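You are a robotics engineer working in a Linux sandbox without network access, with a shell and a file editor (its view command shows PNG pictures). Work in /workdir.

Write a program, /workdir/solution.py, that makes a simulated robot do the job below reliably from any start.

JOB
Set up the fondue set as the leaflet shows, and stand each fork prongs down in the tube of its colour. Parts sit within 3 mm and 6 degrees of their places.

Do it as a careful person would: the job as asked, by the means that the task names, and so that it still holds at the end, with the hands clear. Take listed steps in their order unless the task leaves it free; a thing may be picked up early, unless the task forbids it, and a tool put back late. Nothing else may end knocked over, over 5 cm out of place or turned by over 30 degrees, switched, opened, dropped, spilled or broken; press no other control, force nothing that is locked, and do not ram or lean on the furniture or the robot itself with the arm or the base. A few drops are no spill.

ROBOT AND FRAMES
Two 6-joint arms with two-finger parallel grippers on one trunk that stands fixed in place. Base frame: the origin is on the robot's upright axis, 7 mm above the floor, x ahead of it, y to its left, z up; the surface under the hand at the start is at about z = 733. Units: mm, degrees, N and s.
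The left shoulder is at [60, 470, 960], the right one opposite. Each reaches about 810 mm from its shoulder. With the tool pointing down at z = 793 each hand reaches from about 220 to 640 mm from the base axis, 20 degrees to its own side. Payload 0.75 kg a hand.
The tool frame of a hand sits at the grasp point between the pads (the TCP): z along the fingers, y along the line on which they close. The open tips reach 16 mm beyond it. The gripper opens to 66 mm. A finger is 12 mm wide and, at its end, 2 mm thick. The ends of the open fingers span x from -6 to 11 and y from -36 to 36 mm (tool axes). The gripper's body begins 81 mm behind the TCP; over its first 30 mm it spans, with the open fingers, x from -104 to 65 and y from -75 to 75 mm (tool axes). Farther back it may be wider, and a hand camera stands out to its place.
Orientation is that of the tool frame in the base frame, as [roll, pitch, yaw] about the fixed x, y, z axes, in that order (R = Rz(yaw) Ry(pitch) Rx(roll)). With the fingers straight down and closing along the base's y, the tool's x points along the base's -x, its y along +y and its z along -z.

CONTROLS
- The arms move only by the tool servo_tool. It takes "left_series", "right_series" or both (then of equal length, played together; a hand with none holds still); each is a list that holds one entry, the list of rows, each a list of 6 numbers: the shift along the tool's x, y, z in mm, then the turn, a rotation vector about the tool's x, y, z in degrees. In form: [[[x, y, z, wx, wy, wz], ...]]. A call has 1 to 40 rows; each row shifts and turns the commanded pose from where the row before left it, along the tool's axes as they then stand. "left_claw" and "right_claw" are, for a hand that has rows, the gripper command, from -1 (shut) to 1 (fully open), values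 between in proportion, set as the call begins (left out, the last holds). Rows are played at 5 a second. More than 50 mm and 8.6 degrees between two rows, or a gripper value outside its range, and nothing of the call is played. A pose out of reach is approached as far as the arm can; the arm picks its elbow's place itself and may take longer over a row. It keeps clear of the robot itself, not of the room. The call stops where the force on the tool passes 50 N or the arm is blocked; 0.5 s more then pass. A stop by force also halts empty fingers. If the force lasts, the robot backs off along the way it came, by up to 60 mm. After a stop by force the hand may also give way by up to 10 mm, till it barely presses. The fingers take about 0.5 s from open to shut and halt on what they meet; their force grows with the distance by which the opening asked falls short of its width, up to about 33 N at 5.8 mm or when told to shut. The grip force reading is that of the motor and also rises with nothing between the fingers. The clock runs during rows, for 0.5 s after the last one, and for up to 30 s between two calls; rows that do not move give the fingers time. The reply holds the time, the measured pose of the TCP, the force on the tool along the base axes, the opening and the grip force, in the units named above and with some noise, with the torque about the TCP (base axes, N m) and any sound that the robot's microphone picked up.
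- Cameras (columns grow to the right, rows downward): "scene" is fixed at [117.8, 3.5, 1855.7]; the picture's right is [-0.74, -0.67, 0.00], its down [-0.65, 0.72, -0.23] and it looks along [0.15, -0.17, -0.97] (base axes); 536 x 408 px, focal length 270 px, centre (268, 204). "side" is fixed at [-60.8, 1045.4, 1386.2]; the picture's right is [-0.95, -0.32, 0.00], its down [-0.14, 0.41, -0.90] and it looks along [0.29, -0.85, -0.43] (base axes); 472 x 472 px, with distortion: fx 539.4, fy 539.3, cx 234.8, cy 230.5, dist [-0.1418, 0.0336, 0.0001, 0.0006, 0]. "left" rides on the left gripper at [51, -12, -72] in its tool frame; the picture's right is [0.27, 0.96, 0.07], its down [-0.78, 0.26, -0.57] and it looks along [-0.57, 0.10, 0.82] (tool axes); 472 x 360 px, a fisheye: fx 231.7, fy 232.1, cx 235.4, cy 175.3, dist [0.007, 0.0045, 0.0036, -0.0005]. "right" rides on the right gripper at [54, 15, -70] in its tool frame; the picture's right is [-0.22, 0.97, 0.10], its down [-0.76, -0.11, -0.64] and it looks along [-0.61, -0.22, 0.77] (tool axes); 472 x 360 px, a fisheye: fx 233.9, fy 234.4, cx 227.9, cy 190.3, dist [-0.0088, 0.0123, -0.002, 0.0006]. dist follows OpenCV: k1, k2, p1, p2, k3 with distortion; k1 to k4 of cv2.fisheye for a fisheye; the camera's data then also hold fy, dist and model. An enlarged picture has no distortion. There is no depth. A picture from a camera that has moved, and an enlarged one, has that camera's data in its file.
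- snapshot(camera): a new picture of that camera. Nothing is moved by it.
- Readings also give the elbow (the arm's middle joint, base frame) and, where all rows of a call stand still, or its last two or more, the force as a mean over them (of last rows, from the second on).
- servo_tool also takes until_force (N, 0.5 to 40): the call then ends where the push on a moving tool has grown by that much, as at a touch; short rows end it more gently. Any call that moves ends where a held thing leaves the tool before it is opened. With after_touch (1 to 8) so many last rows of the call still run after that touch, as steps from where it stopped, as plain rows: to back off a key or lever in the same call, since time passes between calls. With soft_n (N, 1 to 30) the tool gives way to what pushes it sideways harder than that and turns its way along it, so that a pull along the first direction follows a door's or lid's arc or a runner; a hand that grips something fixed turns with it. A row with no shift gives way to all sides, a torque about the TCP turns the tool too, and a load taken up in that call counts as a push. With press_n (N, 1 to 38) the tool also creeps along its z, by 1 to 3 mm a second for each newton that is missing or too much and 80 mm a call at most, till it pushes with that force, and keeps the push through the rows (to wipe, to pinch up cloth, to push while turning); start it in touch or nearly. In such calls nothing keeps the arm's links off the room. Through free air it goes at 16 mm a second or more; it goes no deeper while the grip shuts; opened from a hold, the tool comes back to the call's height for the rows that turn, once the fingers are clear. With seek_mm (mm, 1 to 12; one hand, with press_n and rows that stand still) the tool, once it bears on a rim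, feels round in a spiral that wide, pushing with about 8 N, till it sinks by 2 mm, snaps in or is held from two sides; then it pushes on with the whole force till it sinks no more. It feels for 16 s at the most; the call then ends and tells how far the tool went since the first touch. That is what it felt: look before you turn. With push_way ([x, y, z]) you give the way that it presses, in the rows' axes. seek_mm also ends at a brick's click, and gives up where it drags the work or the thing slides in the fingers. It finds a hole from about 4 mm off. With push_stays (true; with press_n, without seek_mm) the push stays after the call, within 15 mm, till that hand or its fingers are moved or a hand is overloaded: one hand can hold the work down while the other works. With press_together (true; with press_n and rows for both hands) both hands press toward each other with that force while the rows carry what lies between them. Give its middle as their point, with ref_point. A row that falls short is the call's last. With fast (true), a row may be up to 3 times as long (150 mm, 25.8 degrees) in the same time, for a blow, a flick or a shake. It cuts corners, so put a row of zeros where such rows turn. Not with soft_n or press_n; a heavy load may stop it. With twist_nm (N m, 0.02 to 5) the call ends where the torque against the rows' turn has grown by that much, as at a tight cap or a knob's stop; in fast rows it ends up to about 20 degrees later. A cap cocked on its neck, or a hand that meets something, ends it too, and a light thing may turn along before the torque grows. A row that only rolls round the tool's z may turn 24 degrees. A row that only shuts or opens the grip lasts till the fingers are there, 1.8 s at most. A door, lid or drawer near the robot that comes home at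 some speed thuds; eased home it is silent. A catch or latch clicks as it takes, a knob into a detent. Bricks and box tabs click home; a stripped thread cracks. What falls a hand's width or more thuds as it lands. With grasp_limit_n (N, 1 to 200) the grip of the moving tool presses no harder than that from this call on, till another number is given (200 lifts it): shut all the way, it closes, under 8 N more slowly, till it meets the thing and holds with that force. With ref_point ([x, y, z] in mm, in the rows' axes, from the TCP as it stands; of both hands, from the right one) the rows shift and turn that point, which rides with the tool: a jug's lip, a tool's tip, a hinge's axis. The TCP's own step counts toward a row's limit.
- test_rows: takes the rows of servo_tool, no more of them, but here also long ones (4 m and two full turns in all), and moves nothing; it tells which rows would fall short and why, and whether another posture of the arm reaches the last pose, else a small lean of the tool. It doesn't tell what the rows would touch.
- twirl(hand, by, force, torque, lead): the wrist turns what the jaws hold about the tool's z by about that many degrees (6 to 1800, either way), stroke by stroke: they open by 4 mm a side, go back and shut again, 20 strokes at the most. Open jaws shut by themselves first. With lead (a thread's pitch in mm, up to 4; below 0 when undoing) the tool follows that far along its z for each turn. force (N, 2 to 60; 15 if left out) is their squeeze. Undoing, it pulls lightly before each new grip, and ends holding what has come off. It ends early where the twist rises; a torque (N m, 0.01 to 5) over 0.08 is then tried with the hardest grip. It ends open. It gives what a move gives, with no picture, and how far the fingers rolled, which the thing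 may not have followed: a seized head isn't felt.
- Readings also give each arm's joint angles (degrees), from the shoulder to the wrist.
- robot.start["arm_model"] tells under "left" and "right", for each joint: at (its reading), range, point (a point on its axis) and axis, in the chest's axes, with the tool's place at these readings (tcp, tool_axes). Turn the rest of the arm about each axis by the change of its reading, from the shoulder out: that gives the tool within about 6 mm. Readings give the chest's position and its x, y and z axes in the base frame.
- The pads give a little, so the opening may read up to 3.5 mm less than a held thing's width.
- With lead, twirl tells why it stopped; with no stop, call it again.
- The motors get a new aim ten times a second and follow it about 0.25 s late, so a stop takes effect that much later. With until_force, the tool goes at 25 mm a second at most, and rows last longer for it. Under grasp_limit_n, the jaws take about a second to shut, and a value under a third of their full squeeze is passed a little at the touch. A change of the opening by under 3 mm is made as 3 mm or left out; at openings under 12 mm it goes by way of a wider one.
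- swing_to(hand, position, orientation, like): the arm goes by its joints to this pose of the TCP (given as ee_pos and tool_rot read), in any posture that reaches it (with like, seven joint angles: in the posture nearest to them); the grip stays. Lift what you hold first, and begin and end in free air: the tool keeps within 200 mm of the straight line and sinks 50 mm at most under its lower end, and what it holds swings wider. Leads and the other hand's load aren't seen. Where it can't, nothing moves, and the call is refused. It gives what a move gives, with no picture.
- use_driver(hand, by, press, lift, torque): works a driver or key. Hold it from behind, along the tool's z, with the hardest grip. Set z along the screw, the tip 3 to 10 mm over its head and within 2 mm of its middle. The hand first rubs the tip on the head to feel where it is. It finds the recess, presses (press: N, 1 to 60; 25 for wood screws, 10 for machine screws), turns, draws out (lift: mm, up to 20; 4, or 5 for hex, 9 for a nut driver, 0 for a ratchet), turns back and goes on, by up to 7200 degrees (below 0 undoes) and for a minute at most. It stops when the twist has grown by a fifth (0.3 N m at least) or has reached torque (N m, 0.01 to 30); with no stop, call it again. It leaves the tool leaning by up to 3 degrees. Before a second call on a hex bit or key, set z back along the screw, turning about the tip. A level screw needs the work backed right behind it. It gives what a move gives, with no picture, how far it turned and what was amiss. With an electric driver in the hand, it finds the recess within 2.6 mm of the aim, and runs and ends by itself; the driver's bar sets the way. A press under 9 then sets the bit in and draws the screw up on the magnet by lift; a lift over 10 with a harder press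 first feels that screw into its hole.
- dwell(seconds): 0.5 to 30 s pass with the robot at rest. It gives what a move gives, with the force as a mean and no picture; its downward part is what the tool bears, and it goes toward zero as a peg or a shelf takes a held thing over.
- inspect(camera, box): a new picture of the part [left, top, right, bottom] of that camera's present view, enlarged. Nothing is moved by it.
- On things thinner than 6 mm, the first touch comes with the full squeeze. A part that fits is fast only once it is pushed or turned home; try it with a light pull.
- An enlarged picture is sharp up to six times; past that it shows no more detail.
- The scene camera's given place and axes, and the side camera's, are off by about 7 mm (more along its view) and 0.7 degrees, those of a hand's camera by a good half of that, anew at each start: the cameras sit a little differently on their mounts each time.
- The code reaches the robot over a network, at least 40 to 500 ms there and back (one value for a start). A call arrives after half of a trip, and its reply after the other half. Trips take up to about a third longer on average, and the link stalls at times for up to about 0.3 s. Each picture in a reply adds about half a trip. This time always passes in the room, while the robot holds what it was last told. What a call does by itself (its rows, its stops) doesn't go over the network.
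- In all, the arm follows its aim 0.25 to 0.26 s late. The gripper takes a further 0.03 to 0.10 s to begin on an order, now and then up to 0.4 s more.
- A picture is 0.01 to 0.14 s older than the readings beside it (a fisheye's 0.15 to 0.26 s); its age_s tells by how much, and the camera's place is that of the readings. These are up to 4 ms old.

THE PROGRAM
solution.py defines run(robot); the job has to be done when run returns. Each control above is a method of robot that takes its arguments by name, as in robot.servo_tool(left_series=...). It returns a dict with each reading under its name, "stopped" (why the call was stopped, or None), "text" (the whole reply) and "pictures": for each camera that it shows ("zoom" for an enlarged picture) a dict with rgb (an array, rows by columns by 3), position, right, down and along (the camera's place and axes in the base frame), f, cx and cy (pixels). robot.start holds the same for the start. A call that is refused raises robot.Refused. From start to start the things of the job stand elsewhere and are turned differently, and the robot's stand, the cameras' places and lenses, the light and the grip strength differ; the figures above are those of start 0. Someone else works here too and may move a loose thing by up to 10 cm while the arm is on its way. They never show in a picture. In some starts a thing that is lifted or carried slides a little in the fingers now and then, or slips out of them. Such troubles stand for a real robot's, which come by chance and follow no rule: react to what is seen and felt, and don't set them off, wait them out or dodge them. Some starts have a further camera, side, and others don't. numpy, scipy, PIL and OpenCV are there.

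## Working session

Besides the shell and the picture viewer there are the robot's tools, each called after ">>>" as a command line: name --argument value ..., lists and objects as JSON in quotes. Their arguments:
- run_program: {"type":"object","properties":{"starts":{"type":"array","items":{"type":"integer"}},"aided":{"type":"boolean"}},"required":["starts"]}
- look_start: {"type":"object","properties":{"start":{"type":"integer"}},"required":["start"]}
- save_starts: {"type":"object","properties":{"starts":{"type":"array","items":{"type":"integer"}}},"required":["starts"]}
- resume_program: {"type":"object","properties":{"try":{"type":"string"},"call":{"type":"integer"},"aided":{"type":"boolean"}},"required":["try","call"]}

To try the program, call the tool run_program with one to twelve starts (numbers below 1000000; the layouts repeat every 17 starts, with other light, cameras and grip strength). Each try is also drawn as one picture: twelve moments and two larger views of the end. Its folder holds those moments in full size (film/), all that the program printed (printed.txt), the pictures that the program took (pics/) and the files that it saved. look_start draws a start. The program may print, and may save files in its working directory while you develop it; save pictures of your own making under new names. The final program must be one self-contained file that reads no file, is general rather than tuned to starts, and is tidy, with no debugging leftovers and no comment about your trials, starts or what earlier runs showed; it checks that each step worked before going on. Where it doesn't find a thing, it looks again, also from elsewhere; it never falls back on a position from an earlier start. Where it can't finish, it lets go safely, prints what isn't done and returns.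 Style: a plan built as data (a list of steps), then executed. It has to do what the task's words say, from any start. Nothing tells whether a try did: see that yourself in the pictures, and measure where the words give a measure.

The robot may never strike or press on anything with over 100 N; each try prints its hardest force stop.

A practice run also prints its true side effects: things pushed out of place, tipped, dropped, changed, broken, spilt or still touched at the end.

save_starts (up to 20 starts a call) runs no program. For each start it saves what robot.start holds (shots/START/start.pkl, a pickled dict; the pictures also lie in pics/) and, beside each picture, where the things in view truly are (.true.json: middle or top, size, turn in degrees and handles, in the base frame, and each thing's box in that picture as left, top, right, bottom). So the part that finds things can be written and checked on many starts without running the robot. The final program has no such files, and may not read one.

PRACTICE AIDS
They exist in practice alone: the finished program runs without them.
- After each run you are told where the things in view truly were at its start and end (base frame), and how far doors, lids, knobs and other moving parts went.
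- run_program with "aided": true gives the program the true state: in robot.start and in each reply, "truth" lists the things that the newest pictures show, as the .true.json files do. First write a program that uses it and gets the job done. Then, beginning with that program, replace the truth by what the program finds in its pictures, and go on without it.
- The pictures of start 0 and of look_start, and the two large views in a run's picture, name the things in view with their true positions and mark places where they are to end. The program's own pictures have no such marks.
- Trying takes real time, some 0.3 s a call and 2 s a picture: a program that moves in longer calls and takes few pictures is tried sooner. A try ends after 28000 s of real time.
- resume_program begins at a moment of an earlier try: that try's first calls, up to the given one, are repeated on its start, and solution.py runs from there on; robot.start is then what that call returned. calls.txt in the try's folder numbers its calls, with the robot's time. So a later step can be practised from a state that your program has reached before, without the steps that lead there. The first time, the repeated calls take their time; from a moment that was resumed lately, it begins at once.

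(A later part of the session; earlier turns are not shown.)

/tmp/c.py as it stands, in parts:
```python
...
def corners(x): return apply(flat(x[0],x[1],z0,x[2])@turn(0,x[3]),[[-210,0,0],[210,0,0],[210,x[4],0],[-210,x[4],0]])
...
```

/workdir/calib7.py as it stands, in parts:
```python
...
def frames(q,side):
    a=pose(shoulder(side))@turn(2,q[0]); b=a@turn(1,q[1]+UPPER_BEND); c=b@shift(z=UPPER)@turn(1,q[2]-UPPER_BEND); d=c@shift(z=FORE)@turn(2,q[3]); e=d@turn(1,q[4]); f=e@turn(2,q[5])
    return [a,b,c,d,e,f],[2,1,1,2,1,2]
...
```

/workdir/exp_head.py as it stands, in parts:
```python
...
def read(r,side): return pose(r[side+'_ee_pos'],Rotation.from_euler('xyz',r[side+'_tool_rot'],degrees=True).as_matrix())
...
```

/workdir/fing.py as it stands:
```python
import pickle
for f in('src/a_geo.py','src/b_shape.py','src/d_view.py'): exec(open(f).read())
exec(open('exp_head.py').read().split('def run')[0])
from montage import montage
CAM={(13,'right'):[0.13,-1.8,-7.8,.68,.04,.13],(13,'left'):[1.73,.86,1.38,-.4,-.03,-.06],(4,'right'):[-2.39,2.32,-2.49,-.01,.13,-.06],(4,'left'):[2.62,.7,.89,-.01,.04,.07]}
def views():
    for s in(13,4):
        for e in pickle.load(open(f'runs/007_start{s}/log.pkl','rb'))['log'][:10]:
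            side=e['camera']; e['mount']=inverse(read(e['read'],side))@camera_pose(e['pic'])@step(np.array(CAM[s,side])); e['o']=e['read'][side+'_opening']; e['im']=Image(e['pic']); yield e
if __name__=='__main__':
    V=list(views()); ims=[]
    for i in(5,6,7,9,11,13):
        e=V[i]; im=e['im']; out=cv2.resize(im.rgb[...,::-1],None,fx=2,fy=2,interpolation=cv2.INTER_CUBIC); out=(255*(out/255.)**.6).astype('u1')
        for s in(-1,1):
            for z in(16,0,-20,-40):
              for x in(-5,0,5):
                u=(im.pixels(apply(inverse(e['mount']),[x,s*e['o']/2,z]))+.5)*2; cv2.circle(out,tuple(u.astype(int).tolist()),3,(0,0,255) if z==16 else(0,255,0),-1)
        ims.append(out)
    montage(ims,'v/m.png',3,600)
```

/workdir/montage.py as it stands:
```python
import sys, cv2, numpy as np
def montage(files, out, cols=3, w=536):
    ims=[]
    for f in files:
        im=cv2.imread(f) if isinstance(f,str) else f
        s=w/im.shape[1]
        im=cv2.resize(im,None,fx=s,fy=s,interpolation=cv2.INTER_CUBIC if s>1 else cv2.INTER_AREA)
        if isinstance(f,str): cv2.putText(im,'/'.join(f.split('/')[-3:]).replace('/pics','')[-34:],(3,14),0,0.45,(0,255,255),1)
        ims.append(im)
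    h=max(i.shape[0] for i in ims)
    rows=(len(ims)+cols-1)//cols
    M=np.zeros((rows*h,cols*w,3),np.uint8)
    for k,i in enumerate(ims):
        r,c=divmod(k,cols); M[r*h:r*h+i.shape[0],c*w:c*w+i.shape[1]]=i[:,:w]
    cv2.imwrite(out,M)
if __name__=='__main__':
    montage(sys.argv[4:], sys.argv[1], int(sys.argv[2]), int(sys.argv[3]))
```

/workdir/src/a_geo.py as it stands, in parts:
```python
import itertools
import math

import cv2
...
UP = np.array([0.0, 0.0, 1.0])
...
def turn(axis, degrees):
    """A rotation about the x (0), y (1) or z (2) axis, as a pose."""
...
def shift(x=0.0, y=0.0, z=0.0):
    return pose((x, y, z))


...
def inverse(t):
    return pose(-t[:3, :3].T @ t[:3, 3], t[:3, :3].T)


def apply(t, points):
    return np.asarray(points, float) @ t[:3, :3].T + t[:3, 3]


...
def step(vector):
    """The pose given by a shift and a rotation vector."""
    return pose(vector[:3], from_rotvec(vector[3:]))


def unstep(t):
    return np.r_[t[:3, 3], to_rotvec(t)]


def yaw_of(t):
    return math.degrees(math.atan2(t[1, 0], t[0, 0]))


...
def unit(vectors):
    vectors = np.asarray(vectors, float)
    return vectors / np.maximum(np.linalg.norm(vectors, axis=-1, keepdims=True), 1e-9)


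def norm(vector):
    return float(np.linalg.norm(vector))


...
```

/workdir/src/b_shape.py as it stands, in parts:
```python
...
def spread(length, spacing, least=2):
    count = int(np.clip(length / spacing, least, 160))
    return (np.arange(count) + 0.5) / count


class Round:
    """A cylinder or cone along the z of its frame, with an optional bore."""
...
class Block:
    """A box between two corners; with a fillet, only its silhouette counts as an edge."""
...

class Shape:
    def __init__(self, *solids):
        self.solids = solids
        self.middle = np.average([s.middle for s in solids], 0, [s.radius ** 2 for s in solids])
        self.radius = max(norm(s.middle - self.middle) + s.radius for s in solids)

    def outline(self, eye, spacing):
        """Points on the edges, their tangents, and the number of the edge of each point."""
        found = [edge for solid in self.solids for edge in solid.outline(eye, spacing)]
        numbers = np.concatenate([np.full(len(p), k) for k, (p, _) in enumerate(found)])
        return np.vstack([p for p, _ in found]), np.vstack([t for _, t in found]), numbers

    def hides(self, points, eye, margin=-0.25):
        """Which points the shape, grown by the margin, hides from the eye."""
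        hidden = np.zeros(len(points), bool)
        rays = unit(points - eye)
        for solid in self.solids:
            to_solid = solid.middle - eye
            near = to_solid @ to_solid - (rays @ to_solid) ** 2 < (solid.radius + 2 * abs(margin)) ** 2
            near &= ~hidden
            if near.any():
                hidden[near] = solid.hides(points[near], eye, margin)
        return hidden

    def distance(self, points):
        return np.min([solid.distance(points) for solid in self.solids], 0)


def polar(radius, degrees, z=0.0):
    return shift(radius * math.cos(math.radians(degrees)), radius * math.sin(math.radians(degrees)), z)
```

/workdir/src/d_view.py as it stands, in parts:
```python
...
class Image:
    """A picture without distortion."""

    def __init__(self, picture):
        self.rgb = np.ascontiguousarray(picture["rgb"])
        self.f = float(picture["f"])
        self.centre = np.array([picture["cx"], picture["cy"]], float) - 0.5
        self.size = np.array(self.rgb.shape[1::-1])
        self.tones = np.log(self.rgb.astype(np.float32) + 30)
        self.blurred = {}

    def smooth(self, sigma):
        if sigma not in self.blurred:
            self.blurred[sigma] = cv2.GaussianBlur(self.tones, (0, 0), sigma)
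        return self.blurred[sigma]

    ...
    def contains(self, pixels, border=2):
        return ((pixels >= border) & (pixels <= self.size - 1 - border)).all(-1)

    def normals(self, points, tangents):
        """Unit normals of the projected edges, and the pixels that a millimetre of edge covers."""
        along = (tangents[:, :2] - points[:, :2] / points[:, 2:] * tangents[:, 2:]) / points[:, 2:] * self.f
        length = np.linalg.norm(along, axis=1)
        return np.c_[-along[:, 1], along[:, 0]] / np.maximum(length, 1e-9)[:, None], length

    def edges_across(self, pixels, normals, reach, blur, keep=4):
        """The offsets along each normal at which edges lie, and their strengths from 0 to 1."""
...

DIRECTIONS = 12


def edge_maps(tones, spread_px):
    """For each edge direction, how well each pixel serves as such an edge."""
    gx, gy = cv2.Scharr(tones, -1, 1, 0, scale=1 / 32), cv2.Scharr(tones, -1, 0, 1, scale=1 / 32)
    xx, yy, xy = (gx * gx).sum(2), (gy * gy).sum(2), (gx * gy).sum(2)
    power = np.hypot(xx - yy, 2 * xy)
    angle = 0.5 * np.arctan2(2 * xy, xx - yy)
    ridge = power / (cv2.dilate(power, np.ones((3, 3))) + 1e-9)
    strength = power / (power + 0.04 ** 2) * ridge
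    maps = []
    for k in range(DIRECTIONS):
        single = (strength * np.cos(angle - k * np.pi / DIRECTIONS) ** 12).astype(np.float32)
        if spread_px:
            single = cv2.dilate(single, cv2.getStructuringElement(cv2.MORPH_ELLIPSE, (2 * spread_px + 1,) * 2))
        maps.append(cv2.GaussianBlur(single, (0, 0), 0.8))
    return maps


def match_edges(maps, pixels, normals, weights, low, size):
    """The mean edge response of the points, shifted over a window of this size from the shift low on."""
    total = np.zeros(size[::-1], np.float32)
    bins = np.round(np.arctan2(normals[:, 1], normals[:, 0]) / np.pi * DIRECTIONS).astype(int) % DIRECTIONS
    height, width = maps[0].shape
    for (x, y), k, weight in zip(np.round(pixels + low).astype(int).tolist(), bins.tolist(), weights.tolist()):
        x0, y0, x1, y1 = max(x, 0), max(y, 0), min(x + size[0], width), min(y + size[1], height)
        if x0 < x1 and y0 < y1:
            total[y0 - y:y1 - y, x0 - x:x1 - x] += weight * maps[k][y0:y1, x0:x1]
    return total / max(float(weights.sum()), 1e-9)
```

```bash
cd /workdir && python3 - <<'E'
s=open('src/a_geo.py').read()
s=s.replace("import itertools\nimport math\n",'''"""Sets up the fondue set as its leaflet shows and stands the forks in their tubes.

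Every part is a small solid model. The edges of these models are fitted to the pictures, and one
filter keeps the poses of the parts together with the errors of the cameras and of the arms.
"""

import itertools
import math
from dataclasses import dataclass, field
''')
s=s.replace('''def yaw_of(t):''','''def adjoint(t):
    """Carries a small step along the axes of t into the frame in which t is given."""
    result = np.zeros((6, 6))
    result[:3, :3] = result[3:, 3:] = t[:3, :3]
    result[:3, 3:] = np.radians(np.cross(t[:3, 3], t[:3, :3].T).T)
    return result


def loose(sigma, about=np.eye(4)):
    """The covariance of a pose that may be off by these amounts along and round the axes of about."""
    root = adjoint(about) * np.asarray(sigma, float)
    return root @ root.T


def yaw_of(t):''')
s=s.rstrip('\n')+'''


def polar(radius, degrees, z=0.0):
    return shift(radius * math.cos(math.radians(degrees)), radius * math.sin(math.radians(degrees)), z)
'''
open('src/a_geo.py','w').write(s)
s=open('src/b_shape.py').read()
s=s[:s.index('\n\ndef polar')]
s=s.replace('''class Shape:
''','''class Wedge:
    """The solid between two rectangles, each given as (z, x from, x to, y from, y to)."""

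    def __init__(self, first, second, edges=()):
        self.corners = np.array([[x, y, z] for z, x0, x1, y0, y1 in (first, second)
                                 for x, y in ((x0, y0), (x1, y0), (x1, y1), (x0, y1))], float)
        self.edges = edges
        self.middle = self.corners.mean(0)
        self.radius = np.linalg.norm(self.corners - self.middle, axis=1).max()
        a, b, c = self.corners[[[0, 1, 2, 3, 0, 4], [1, 2, 3, 0, 1, 5], [4, 5, 6, 7, 2, 6]]]
        normals = unit(np.cross(b - a, c - a))
        self.normals = normals * np.sign(((a - self.middle) * normals).sum(1, keepdims=True))
        self.levels = (self.normals * a).sum(1)

    def outline(self, eye, spacing):
        found = []
        for a, b in (self.corners[list(edge)] for edge in self.edges):
            share = spread(norm(b - a), spacing)[:, None]
            found.append((a + share * (b - a), np.tile(unit(b - a), (len(share), 1))))
        return found

    def hides(self, points, eye, margin):
        room = self.levels + margin - points @ self.normals.T
        speed = (eye - points) @ self.normals.T
        reach = room / np.where(np.abs(speed) < 1e-6, 1e-6, speed)
        enter, leave = np.where(speed <= -1e-6, reach, 0).max(1), np.where(speed > -1e-6, reach, 1).min(1)
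        return np.maximum(enter, 0) < np.minimum(leave, 1)

    def distance(self, points):
        return (points @ self.normals.T - self.levels).max(-1)

    def surface(self, spacing):
        found = []
        for face in ((0, 1, 5, 4), (1, 2, 6, 5), (2, 3, 7, 6), (3, 0, 4, 7), (0, 1, 2, 3), (4, 5, 6, 7)):
            a, b, c, d = self.corners[list(face)]
            for share in np.linspace(0, 1, round(norm(d - a) / spacing) + 2):
                first, last = a + share * (d - a), b + share * (c - b)
                found.append(np.linspace(first, last, round(norm(last - first) / spacing) + 2))
        return thin_out(np.vstack(found), 0.5 * spacing)


def thin_out(points, cell):
    return points[np.unique(np.round(points / cell), axis=0, return_index=True)[1]]


class Shape:
''')
s=s.rstrip('\n')+'''

    def surface(self, spacing):
        """Points on all edges and flanks."""
        eyes = self.middle + 5000 * np.array([[1, 0.1, 0.3], [-0.1, 1, -0.3], [-1, -0.1, -0.3], [0.1, -1, 0.3]])
        return thin_out(np.vstack([self.outline(eye, spacing)[0] for eye in eyes]), 0.5 * spacing)
'''
open('src/b_shape.py','w').write(s)
s=open('src/d_view.py').read()
s=s[:s.index('DIRECTIONS = 12')]
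s=s.replace('''    def __init__(self, picture):
        self.rgb = np.ascontiguousarray(picture["rgb"])
        self.f = float(picture["f"])
        self.centre = np.array([picture["cx"], picture["cy"]], float) - 0.5
''','''    def __init__(self, picture, turned=np.eye(4)):
        self.rgb = np.ascontiguousarray(picture["rgb"])
        self.f = float(picture["f"])
        self.centre = np.array([picture["cx"], picture["cy"]], float) - 0.5
        self.turned = turned
''').replace('"""A picture without distortion."""','"""A picture without distortion; its axes may be turned against those of its camera."""')
s=s.replace('''    def normals(self, points, tangents):''','''    def colours(self, points):
        pixels = self.pixels(points)
        x, y = np.round(pixels[self.contains(pixels)]).astype(int).T
        return self.tones[y, x]

    def normals(self, points, tangents):''')
s+='''DIRECTIONS = 12


def edge_maps(tones, slack):
    """For each edge direction, how well each pixel serves as such an edge, at half the picture's size."""
    gx, gy = cv2.Scharr(tones, -1, 1, 0, scale=1 / 32), cv2.Scharr(tones, -1, 0, 1, scale=1 / 32)
    xx, yy, xy = (gx * gx).sum(2), (gy * gy).sum(2), (gx * gy).sum(2)
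    power = np.hypot(xx - yy, 2 * xy)
    angle = 0.5 * np.arctan2(2 * xy, xx - yy)
    ridge = power / (cv2.dilate(power, np.ones((3, 3))) + 1e-9)
    strength = 255 * power / (power + 0.04 ** 2) * ridge
    kernel = cv2.getStructuringElement(cv2.MORPH_ELLIPSE, (2 * slack + 1,) * 2)
    maps = []
    for k in range(DIRECTIONS):
        fit = np.cos(angle - np.float32(k * np.pi / DIRECTIONS)) ** 2
        fit *= fit * fit
        single = cv2.dilate((strength * fit * fit).astype(np.uint8), kernel)
        maps.append(np.ascontiguousarray(cv2.GaussianBlur(single, (0, 0), 1.2)[::2, ::2]))
    return maps


def match_edges(maps, pixels, normals, low, size):
    """The mean edge response of at most 250 points, shifted from low on in steps of two pixels."""
    total = np.zeros(size[::-1], np.uint16)
    bins = np.round(np.arctan2(normals[:, 1], normals[:, 0]) / np.pi * DIRECTIONS).astype(int) % DIRECTIONS
    height, width = maps[0].shape
    for (x, y), k in zip(np.round((pixels + low) / 2).astype(int).tolist(), bins.tolist()):
        x0, y0, x1, y1 = max(x, 0), max(y, 0), min(x + size[0], width), min(y + size[1], height)
        if x0 < x1 and y0 < y1:
            total[y0 - y:y1 - y, x0 - x:x1 - x] += maps[k][y0:y1, x0:x1]
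    return total.astype(np.float32) / (255 * max(len(pixels), 1))


def some(count, most):
    return np.unique(np.linspace(0, count - 1, min(count, most)).astype(int))


@dataclass
class Fit:
    """A shape's pose in the axes of a picture, and what the edges tell about a step from there."""
    at: np.ndarray
    score: float = 0.0
    length: float = 0.0
    information: np.ndarray = None
    pull: np.ndarray = None


class Sighting:
    """One shape in one picture, behind the shapes that may hide it (each with its pose and a margin)."""

    def __init__(self, image, shape, screens=()):
        self.image, self.shape, self.screens = image, shape, screens

    def scale(self, at):
        """Pixels per millimetre."""
        return self.image.f / max(apply(at, self.shape.middle)[2], 60.0)

    def edges(self, at, pitch=4.0):
        """The visible edge points, their tangents, edge numbers, and the share of pitch that each covers."""
        eye, spacing = inverse(at)[:3, 3], pitch / self.scale(at)
        points, tangents, numbers = self.shape.outline(eye, spacing)
        seen = apply(at, points)
        keep = np.flatnonzero((seen[:, 2] > 15) & self.image.contains(self.image.pixels(seen)))
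        keep = keep[~self.shape.hides(points[keep], eye)]
        for shape, place, margin in self.screens:
            back = inverse(place)
            keep = keep[~shape.hides(apply(back, seen[keep]), back[:3, 3], margin)]
        stretch = self.image.normals(seen[keep], tangents[keep] @ at[:3, :3].T)[1]
        return points[keep], tangents[keep], numbers[keep], np.minimum(1, stretch * spacing / pitch)

    def slopes(self, at, points, tangents):
        """The edge points' pixels and normals, and how a step of the shape moves them along the normals."""
        seen = apply(at, points)
        normals = self.image.normals(seen, tangents @ at[:3, :3].T)[0]
        slope = np.c_[normals, -(normals * seen[:, :2]).sum(1) / seen[:, 2]] * self.image.f / seen[:, 2:] @ at[:3, :3]
        return self.image.pixels(seen), normals, np.c_[slope, np.radians(np.cross(points, slope))]

    def fit(self, expected, covariance):
        """The best fit among the poses that the covariance allows."""
        points, tangents, _, cover = self.edges(expected, 8.0)
        if cover.sum() < 5:
            return Fit(expected)
        slopes = self.slopes(expected, points, tangents)[2]
        doubt = float(np.sqrt(np.percentile(((slopes @ covariance) * slopes).sum(1), 90)))
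        if doubt < 2.5:
            return self.settle(expected, expected, covariance, doubt + 0.7)
        starts = self.guesses(expected, covariance, points[cover > 0.4], tangents[cover > 0.4])
        fits = [self.settle(start, expected, covariance, 3.5) for start in starts]
        surprise = [self.surprise(fit, expected, covariance) for fit in fits]
        return max(zip(fits, surprise), key=lambda pair: pair[0].score - 0.003 * pair[1])[0]

    @staticmethod
    def surprise(fit, expected, covariance):
        off = unstep(inverse(expected) @ fit.at)
        return float(off @ np.linalg.solve(covariance + 0.1 ** 2 * np.eye(6), off))

    def guesses(self, expected, covariance, points, tangents, keep=3):
        """Poses drawn from the covariance, each slid over the picture to where its edges match best."""
        if len(points) < 5:
            return [expected]
        chosen = some(len(points), 160)
        points, tangents, image = points[chosen], tangents[chosen], self.image
        middle = points[np.argmin(np.linalg.norm(points - points.mean(0), axis=1))]
        seen = apply(expected, middle)
        across = np.c_[np.eye(2), -seen[:2] / seen[2]] * image.f / seen[2] @ expected[:3, :3]
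        moves = np.c_[across, np.radians(np.cross(middle, across))]
        spot = moves @ covariance @ moves.T + 2.0 * np.eye(2)
        gain = covariance @ moves.T @ np.linalg.inv(spot)
        values, vectors = np.linalg.eigh(covariance - gain @ moves @ covariance)
        root = vectors * np.sqrt(np.maximum(values, 0))
        bend = np.sqrt(np.percentile(((self.slopes(expected, points, tangents)[2] @ root) ** 2).sum(1), 90))
        draws = np.random.default_rng(0).normal(size=(int(np.clip(2 * bend ** 2, 1, 150)), 6))
        draws[0] = 0
        reach = 2 * np.ceil(np.clip(1.7 * np.sqrt(np.diag(spot)), 2, 90)).astype(int)
        shifts = np.stack(np.meshgrid(*(np.arange(-r, r + 1, 2) for r in reach)), -1)
        penalty = 0.004 * ((shifts @ np.linalg.inv(spot)) * shifts).sum(-1)
        maps, found = edge_maps(image.smooth(0.8), 1), []
        for draw in draws:
            at = expected @ step(root @ draw)
            pixels, normals, _ = self.slopes(at, points, tangents)
            response = match_edges(maps, pixels, normals, -reach, tuple(reach + 1)) - penalty
            best = np.unravel_index(response.argmax(), response.shape)
            aim = image.pixels(apply(at, middle)) + shifts[best]
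            for _ in range(3):
                at = at @ step(gain @ (aim - image.pixels(apply(at, middle))))
            found.append((response[best] - 0.002 * draw @ draw, at))
        return [at for _, at in sorted(found, key=lambda pair: -pair[0])[:keep]]

    def settle(self, at, expected, covariance, slack):
        """Draws the shape onto the edges near it, with a tolerance in pixels that shrinks by rounds."""
        finest = max(0.9, 0.25 * self.scale(at))
        rounds = [s for s in slack * 0.65 ** np.arange(6) if s > 1.1 * finest] + [finest] * 2
        for sigma in rounds:
            points, tangents, numbers, cover = self.edges(at)
            if cover.sum() < 8:
                return Fit(at)
            pixels, normals, slopes = self.slopes(at, points, tangents)
            offsets, strength = self.image.edges_across(pixels, normals, 2.5 * sigma + 1, 0.8)
            back, move = unstep(inverse(at) @ expected), np.zeros(6)
            for _ in range(4):
                near = strength * np.exp(-0.5 * ((offsets - (slopes @ move)[:, None]) / sigma) ** 2)
                shares = near / (near.sum(1, keepdims=True) + 0.15) * cover[:, None]
                # The points of one edge share its errors, so a long edge counts for less than their sum.
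                crowd = np.bincount(numbers, shares.sum(1))[numbers]
                weights = shares / ((0.6 * sigma) ** 2 + crowd * (0.25 * finest) ** 2)[:, None]
                information = slopes.T @ (slopes * weights.sum(1)[:, None])
                pull = slopes.T @ (weights * offsets).sum(1)
                move = back + covariance @ np.linalg.solve(np.eye(6) + information @ covariance,
                                                           pull - information @ back)
            at = at @ step(move)
        score = float(near.max(1) @ cover / cover.sum())
        return Fit(at, score, 4.0 * cover.sum() / self.scale(at), information, pull - information @ move)
'''
open('src/d_view.py','w').write(s)
E
cat > src/c_parts.py <<'E'


# ---------------------------------------------------------------------------
# The parts of the set: their shapes, and the ways to grip them
# ---------------------------------------------------------------------------

HERE = np.eye(4)
FINGER_TIP, FINGER_MIDDLE, FINGER_HALF = 16.0, 3.0, 5.7
WIDEST = 66.0


@dataclass
class Grasp:
    """The tool's pose in the part's frame, the width gripped, and the opening that passes over it."""
    at: np.ndarray
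    width: float
    opening: float
    cost: float


def pinches(point, closing, down, width, opening, depth, leans, cost=0.0):
    """Grasps of a point that lean from the direction down, with the finger tips so deep beyond it."""
    found = []
    for y, lean in itertools.product((unit(closing), -unit(closing)), leans):
        slant = math.radians(min(abs(lean), 35))
        inset = (depth - FINGER_HALF * math.sin(slant)) / math.cos(slant)
        frame = pose(point, np.c_[np.cross(y, down), y, down])
        at = frame @ turn(1, lean) @ shift(-FINGER_MIDDLE, 0, inset - FINGER_TIP)
        found.append(Grasp(at, width, opening, cost + (lean / 40) ** 2))
    return found


def all_round(grasps, angles):
    return [Grasp(turn(2, a) @ g.at, g.width, g.opening, g.cost) for a in angles for g in grasps]


@dataclass
class Kind:
    name: str
    shape: Shape
    rests: tuple = (HERE,)      # the poses in which it lies on a table
    period: float = 360.0       # the turn about its z that leaves it as it was
    mass: float = 0.0
    grasps: list = field(default_factory=list)

    def __post_init__(self):
        self.points = self.shape.surface(5.0)
        self.grips = np.array([grasp.at for grasp in self.grasps])


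def burner_handle(z):
    return (Block((-2.8, -50.3, z - 1.5), (2.8, -34, z + 1.5), fillet=0.01),
            Block((-5.7, -88, z - 5.1), (5.7, -50.3, z + 5.1), fillet=2))


X_AXIS, Y_AXIS = np.eye(3)[:2]
LEANS = (-40, -30, -20, -10, 0, 10, 20, 30, 40)
SEAT = shift(-45, 0, 15)
SOCKETS = [SEAT @ polar(66, angle) for angle in (90, 210, 330)]
TUBES = [shift(112, y, 15) for y in (-66, -22, 22, 66)]
BLOCK_HOLES = [shift(x, 0, 5) for x in (-42, 0, 42)]
POT_HANDLE = shift(-70, 0, 48.2) @ turn(1, -84.1)

SLAB = Kind("slab", Shape(
    Block((-140, -90, 0), (140, 90, 15)),
    Round(SEAT, 0, 6.3, 39, bore=35, edges="bore"), Round(SEAT, 6.3, 8, 39, bore=36.5, edges="top bore"),
    *[Round(at, 0, 23.9, 10, bore=6.3, edges="bore flank") for at in SOCKETS],
    *[Round(at, 23.9, 25, 10, bore=7.5, edges="top bore") for at in SOCKETS],
    *[Round(at, 0, 58, 7.8, bore=4.8, edges="flank") for at in TUBES],
    *[Round(at, 58, 70, 9.2, bore=4.8, edges="bottom flank bore") for at in TUBES],
    *[Round(at, 70, 72, 9.2, bore=7, edges="top bore") for at in TUBES]))

CUP = Kind("burner cup", Shape(
    Round(HERE, 1, 22, 34, bore=31.1), Round(HERE, 0, 2, 33, edges=""), *burner_handle(14.4)),
    mass=0.08, grasps=pinches((0, -64, 14.4), X_AXIS, -UP, 11.4, 26, 9, LEANS)
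    + all_round(pinches((32, 0, 17), X_AXIS, -UP, 4, 18, 6, LEANS, 1.0), range(-30, 211, 30)))

TIN = Kind("fuel tin", Shape(Round(HERE, 0, 28, 29.5), Round(HERE, 27, 28, 27.3, edges="top")),
           period=0, mass=0.08, grasps=pinches((0, 0, 25), Y_AXIS, -UP, 59, WIDEST, 4.5, LEANS))

COVER = Kind("burner cover", Shape(
    Round(HERE, 0, 15, 34, bore=13), *[Round(polar(22, a), 14, 15, 3.35, edges="top") for a in range(0, 360, 45)],
    *burner_handle(9.5)),
    mass=0.06, grasps=pinches((0, -64, 9.5), X_AXIS, -UP, 11.4, 26, 7.5, LEANS)
    + all_round(pinches((22.8, 0, 13), X_AXIS, -UP, 22, 33, 4, LEANS, 2.0), range(-45, 226, 45)))

LEG = Kind("stove leg", Shape(
    Round(HERE, 0, 80, 6), Round(HERE, 80, 87, 3.4, edges="flank"), Round(HERE, 87, 89, 3.4, 1.3, edges="top flank")),
    rests=(HERE, shift(z=6) @ turn(1, 90) @ shift(z=-44)), period=0, mass=0.06,
    grasps=pinches((0, 0, 68), Y_AXIS, -UP, 12, 26, 7, (-65, -50, -40, -30, -20, 20, 30, 40, 50, 65)))

RING = Kind("iron ring", Shape(
    Round(HERE, 0, 5, 78, bore=50), *[Round(polar(66, a), 4, 5, 4, edges="top") for a in (90, 210, 330)]),
    period=120, mass=0.4,
    grasps=all_round(pinches((64, 0, 2.5), X_AXIS, -UP, 28, 44, 10, LEANS)
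                     + pinches((64, 0, 2.5), X_AXIS, -UP, 28, 44, 1.7, LEANS, 1.5),
                     [a + b for a in (-10, 10, 30, 50, 70) for b in (0, 120, 240)]))

POT = Kind("caquelon", Shape(
    Round(HERE, 0, 28, 56, 70, edges="bottom flank top"), Round(HERE, 28, 62, 70, 72, bore=69, edges="top bore flank"),
    Round(POT_HANDLE, 0, 19.7, 5.5, edges="flank"), Round(POT_HANDLE, 19.7, 79, 8.6)),
    mass=0.45, grasps=all_round(pinches((70, 0, 52), X_AXIS, -UP, 3, 24, 10, LEANS), range(-135, 136, 15)))

FORK = Kind("fork", Shape(
    Block((-6, -6, 180), (6, 6, 205), fillet=2), Block((-6, -6, 125), (6, 6, 180), fillet=2),
    Round(HERE, 40, 125, 2, edges="flank"), Round(HERE, 0, 40, 3.5, edges="")),
    rests=(shift(z=6) @ turn(1, -90) @ shift(z=-102.5),), period=90, mass=0.02,
    grasps=all_round(pinches((0, 0, 158), Y_AXIS, -X_AXIS, 12, 24, 4.3, (-35, -25, -12, 0, 12, 25, 35)),
                     (0, 90, 180, 270)))

BLOCK = Kind("leg block", Shape(Block((-62, -26, 0), (62, 26, 25))), period=180)

REST = Kind("wooden rest", Shape(
    Block((-40, -75, 0), (-28, 75, 12)), Block((28, -75, 0), (40, 75, 12)), Block((-28, -8, 0), (28, 8, 12))),
    period=180)

LEAFLET = Kind("leaflet", Shape(Block((-210, 0, -2), (210, 297, 0), turn(0, 62)),
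                                Block((-200, 12, -1), (200, 97, 0.01), turn(0, 62), fillet=0.01)))

# The colours of the forks' caps and of the tubes' collars.
COLOURS = {"red": (200, 45, 40), "yellow": (230, 185, 40), "green": (50, 140, 75), "blue": (55, 90, 190)}
E
cat > src/e_belief.py <<'E'


# ---------------------------------------------------------------------------
# What is believed about every pose, and how surely
# ---------------------------------------------------------------------------

class Belief:
    """A Kalman filter over small corrections to all frames."""

    def __init__(self):
        self.mean, self.covariance = np.zeros(0), np.zeros((0, 0))

    def allot(self, count):
        first = len(self.mean)
        self.mean, self.covariance = np.pad(self.mean, (0, count)), np.pad(self.covariance, (0, count))
        return slice(first, first + count)

    def fade(self, index, covariance, keep=0.0):
        """Keeps this share of what is known about these corrections; the rest is drawn anew."""
        self.mean[index] *= keep
        self.covariance[index, :] *= keep
        self.covariance[:, index] *= keep
        self.covariance[index, index] += (1 - keep ** 2) * covariance

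    @staticmethod
    def link(frame, other):
        """How the corrections move a frame against another, along the axes of the first."""
        return adjoint(inverse(frame.pose)) @ (frame.slopes() - other.slopes())

    def doubt(self, frame, other):
        link = self.link(frame, other)
        return link @ self.covariance @ link.T

    def absorb(self, frame, other, at, information, pull=np.zeros(6)):
        """Takes in a measurement which says that the frame has the pose at in the other frame."""
        prior = self.mean.copy()
        for _ in range(3):
            link = self.link(frame, other)
            off = unstep(inverse(other.pose @ at) @ frame.pose) + link @ (prior - self.mean)
            spill = self.covariance @ link.T
            gain = spill @ np.linalg.inv(np.eye(6) + information @ link @ spill)
            self.mean = prior + gain @ (pull - information @ off)
        self.covariance -= gain @ information @ spill.T
        self.covariance = (self.covariance + self.covariance.T) / 2


class Frame:
    """A pose within a parent frame (or the base frame), with its correction in the belief."""

    def __init__(self, belief, parent=None, local=HERE, covariance=np.zeros((6, 6))):
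        self.belief, self.index = belief, belief.allot(6)
        self.put(parent, local, covariance)

    def put(self, parent, local, covariance):
        self.parent, self.nominal = parent, local
        self.belief.fade(self.index, covariance)

    def loosen(self, covariance):
        self.belief.covariance[self.index, self.index] += covariance

    @property
    def local(self):
        return self.nominal @ step(self.belief.mean[self.index])

    @property
    def pose(self):
        return self.parent.pose @ self.local if self.parent else self.local

    def slopes(self):
        slopes = self.parent.slopes() if self.parent else np.zeros((6, len(self.belief.mean)))
        slopes[:, self.index] += adjoint(self.pose)
        return slopes


class Thing(Frame):
    """A part or an obstacle. It has no parent for as long as its place isn't known."""

    def __init__(self, belief, kind, name=None):
        super().__init__(belief)
        self.kind, self.name = kind, name or kind.name

    @property
    def shape(self):
        return self.kind.shape

    @property
    def middle(self):
        return apply(self.pose, self.shape.middle)
E
```

```text
(no output)
```

```bash
cd /workdir && cat > fing2.py <<'E'
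from fing import *
from scipy.optimize import least_squares
np.set_printoptions(precision=2,suppress=True,linewidth=200)
V=[e for e in views() if e['o']>5]
def sh(p,o):
    S=[]
    for s in(-1,1):
        y=lambda a,b:(s*(o/2+a),s*(o/2+b))
        S.append(Wedge((p[0],p[1],p[2],*y(p[3],p[4])),(-30,p[5],p[6],*y(p[7],p[8])),((0,4),(1,5),(2,6),(0,1))))
    return Shape(*S)
p=np.array([16,-2.7,8.7,0,1.5,-16,22,3.5,18.]); p0=p.copy(); sig=np.array([.5,1,1,.5,1,3,3,1,4])
def pts(p,o): 
    return np.array([[w.corners[a]+t*(w.corners[b]-w.corners[a]) for t in np.linspace(.05,.95,24)] for w in sh(p,o).solids for a,b in w.edges]).reshape(-1,3),np.array([[unit(w.corners[b]-w.corners[a])]*24 for w in sh(p,o).solids for a,b in w.edges]).reshape(-1,3)
for s in(10,8,6,4,3,2,1.5,1.5,1.2,1.2):
    A=[];b=[];sc=[]
    for e in V:
        at=inverse(e['mount']); P,T=pts(p,e['o']); im=e['im']; ok=~sh(p,e['o']).hides(P,e['mount'][:3,3])&im.contains(im.pixels(apply(at,P)))
        u=im.pixels(apply(at,P[ok])); n=im.normals(apply(at,P[ok]),T[ok]@at[:3,:3].T)[0]; d,st=im.edges_across(u,n,2.5*s+1,1.0)
        J=np.array([((im.pixels(apply(at,pts(p+.01*k,e['o'])[0][ok]))-u)*n).sum(1)/.01 for k in np.eye(9)]).T
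        w=st*np.exp(-.5*(d/s)**2); sc.append(w.max(1).mean()); w/=w.sum(1,keepdims=True)+.15; W=w.sum(1)+1e-9; A.append(J*np.sqrt(W)[:,None]/s); b.append((w*d).sum(1)/np.sqrt(W)/s)
    A=np.vstack(A); b=np.concatenate(b); p=p+np.linalg.solve(A.T@A+np.diag(1/sig**2),A.T@b+(p0-p)/sig**2)
print(p,np.array(sc))
ims=[]
for i in(4,5,7,8,10,13):
    e=V[i]; im=e['im']; out=cv2.resize(im.rgb[...,::-1],None,fx=2,fy=2,interpolation=cv2.INTER_CUBIC); out=(255*(out/255.)**.6).astype('u1')
    S=Sighting(im,sh(p,e['o'])); at=inverse(e['mount'])
    for u in (im.pixels(apply(at,S.edges(at,8)[0]))+.5)*2: cv2.circle(out,tuple(u.astype(int).tolist()),2,(0,0,255),-1)
    ims.append(out)
montage(ims,'v/m.png',3,500)
for e in V:
    at=inverse(e['mount']); C=loose((3,3,5,.5,.5,.5),e['mount']); f=Sighting(e['im'],sh(p,e['o'])).fit(at@step(np.array([2,-3,4,.3,-.3,.2])),C)
    print(e['camera'],e['o'],'%.2f'%f.score,unstep(inverse(at)@f.at),np.sqrt(np.diag(np.linalg.inv(np.linalg.inv(C)+f.information))))
E
python3 fing2.py
```

```text
[ 14.94  -1.24   8.81  -0.16   1.48 -17.99  17.5    4.54  21.61] [0.45 0.39 0.51 0.6  0.69 0.56 0.58 0.51 0.48 0.48 0.42 0.36 0.66 0.63 0.63 0.58]
left 65.9 0.59 [ 0.11  0.23  0.47  0.25 -0.21  0.25] [0.06 0.06 0.16 0.17 0.18 0.12]
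left 44.0 0.58 [ 0.03  0.23  0.66 -0.03 -0.15  0.09] [0.08 0.05 0.22 0.14 0.17 0.13]
left 24.1 0.63 [-0.31  0.22  1.21 -0.23 -0.12 -0.16] [0.14 0.06 0.38 0.11 0.16 0.12]
left 8.1 0.70 [-0.81  0.54  2.26 -0.25 -0.22 -0.22] [0.49 0.21 1.26 0.12 0.16 0.14]
right 65.9 0.73 [ 0.03 -0.05 -0.22 -0.05 -0.11 -0.09] [0.08 0.06 0.17 0.16 0.2  0.15]
right 44.0 0.77 [-0.33 -0.06 -0.02  0.12  0.    0.11] [0.1  0.04 0.23 0.12 0.17 0.15]
right 24.1 0.79 [-0.55  0.02  0.5   0.11 -0.17  0.29] [0.18 0.06 0.39 0.1  0.18 0.14]
right 8.1 0.64 [-1.74 -0.39  2.78  0.29 -0.25  0.45] [0.57 0.16 1.16 0.1  0.2  0.15]
left 66.0 0.69 [ 0.03 -0.2   0.05 -0.15  0.08  0.34] [0.06 0.11 0.16 0.26 0.24 0.19]
left 43.9 0.64 [ 0.41 -0.26 -0.1  -0.22  0.12  0.19] [0.09 0.05 0.21 0.15 0.18 0.17]
left 24.0 0.69 [ 0.15 -0.29  0.39 -0.28  0.01  0.03] [0.15 0.04 0.35 0.1  0.18 0.14]
left 7.9 0.64 [ 0.95 -0.39 -1.57 -0.16 -0.15 -0.05] [0.47 0.07 1.01 0.09 0.19 0.12]
right 66.0 0.78 [-0.03 -0.09 -0.23 -0.06 -0.03 -0.4 ] [0.06 0.07 0.15 0.18 0.18 0.16]
right 43.9 0.75 [-0.04 -0.06 -0.24  0.06 -0.   -0.24] [0.09 0.04 0.21 0.12 0.17 0.14]
right 24.0 0.72 [-0.07 -0.11 -0.06  0.16 -0.11 -0.07] [0.15 0.05 0.37 0.11 0.17 0.14]
right 7.9 0.66 [ 0.52 -0.06 -1.25 -0.05 -0.13 -0.32] [0.49 0.12 1.1  0.1  0.18 0.14]
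```

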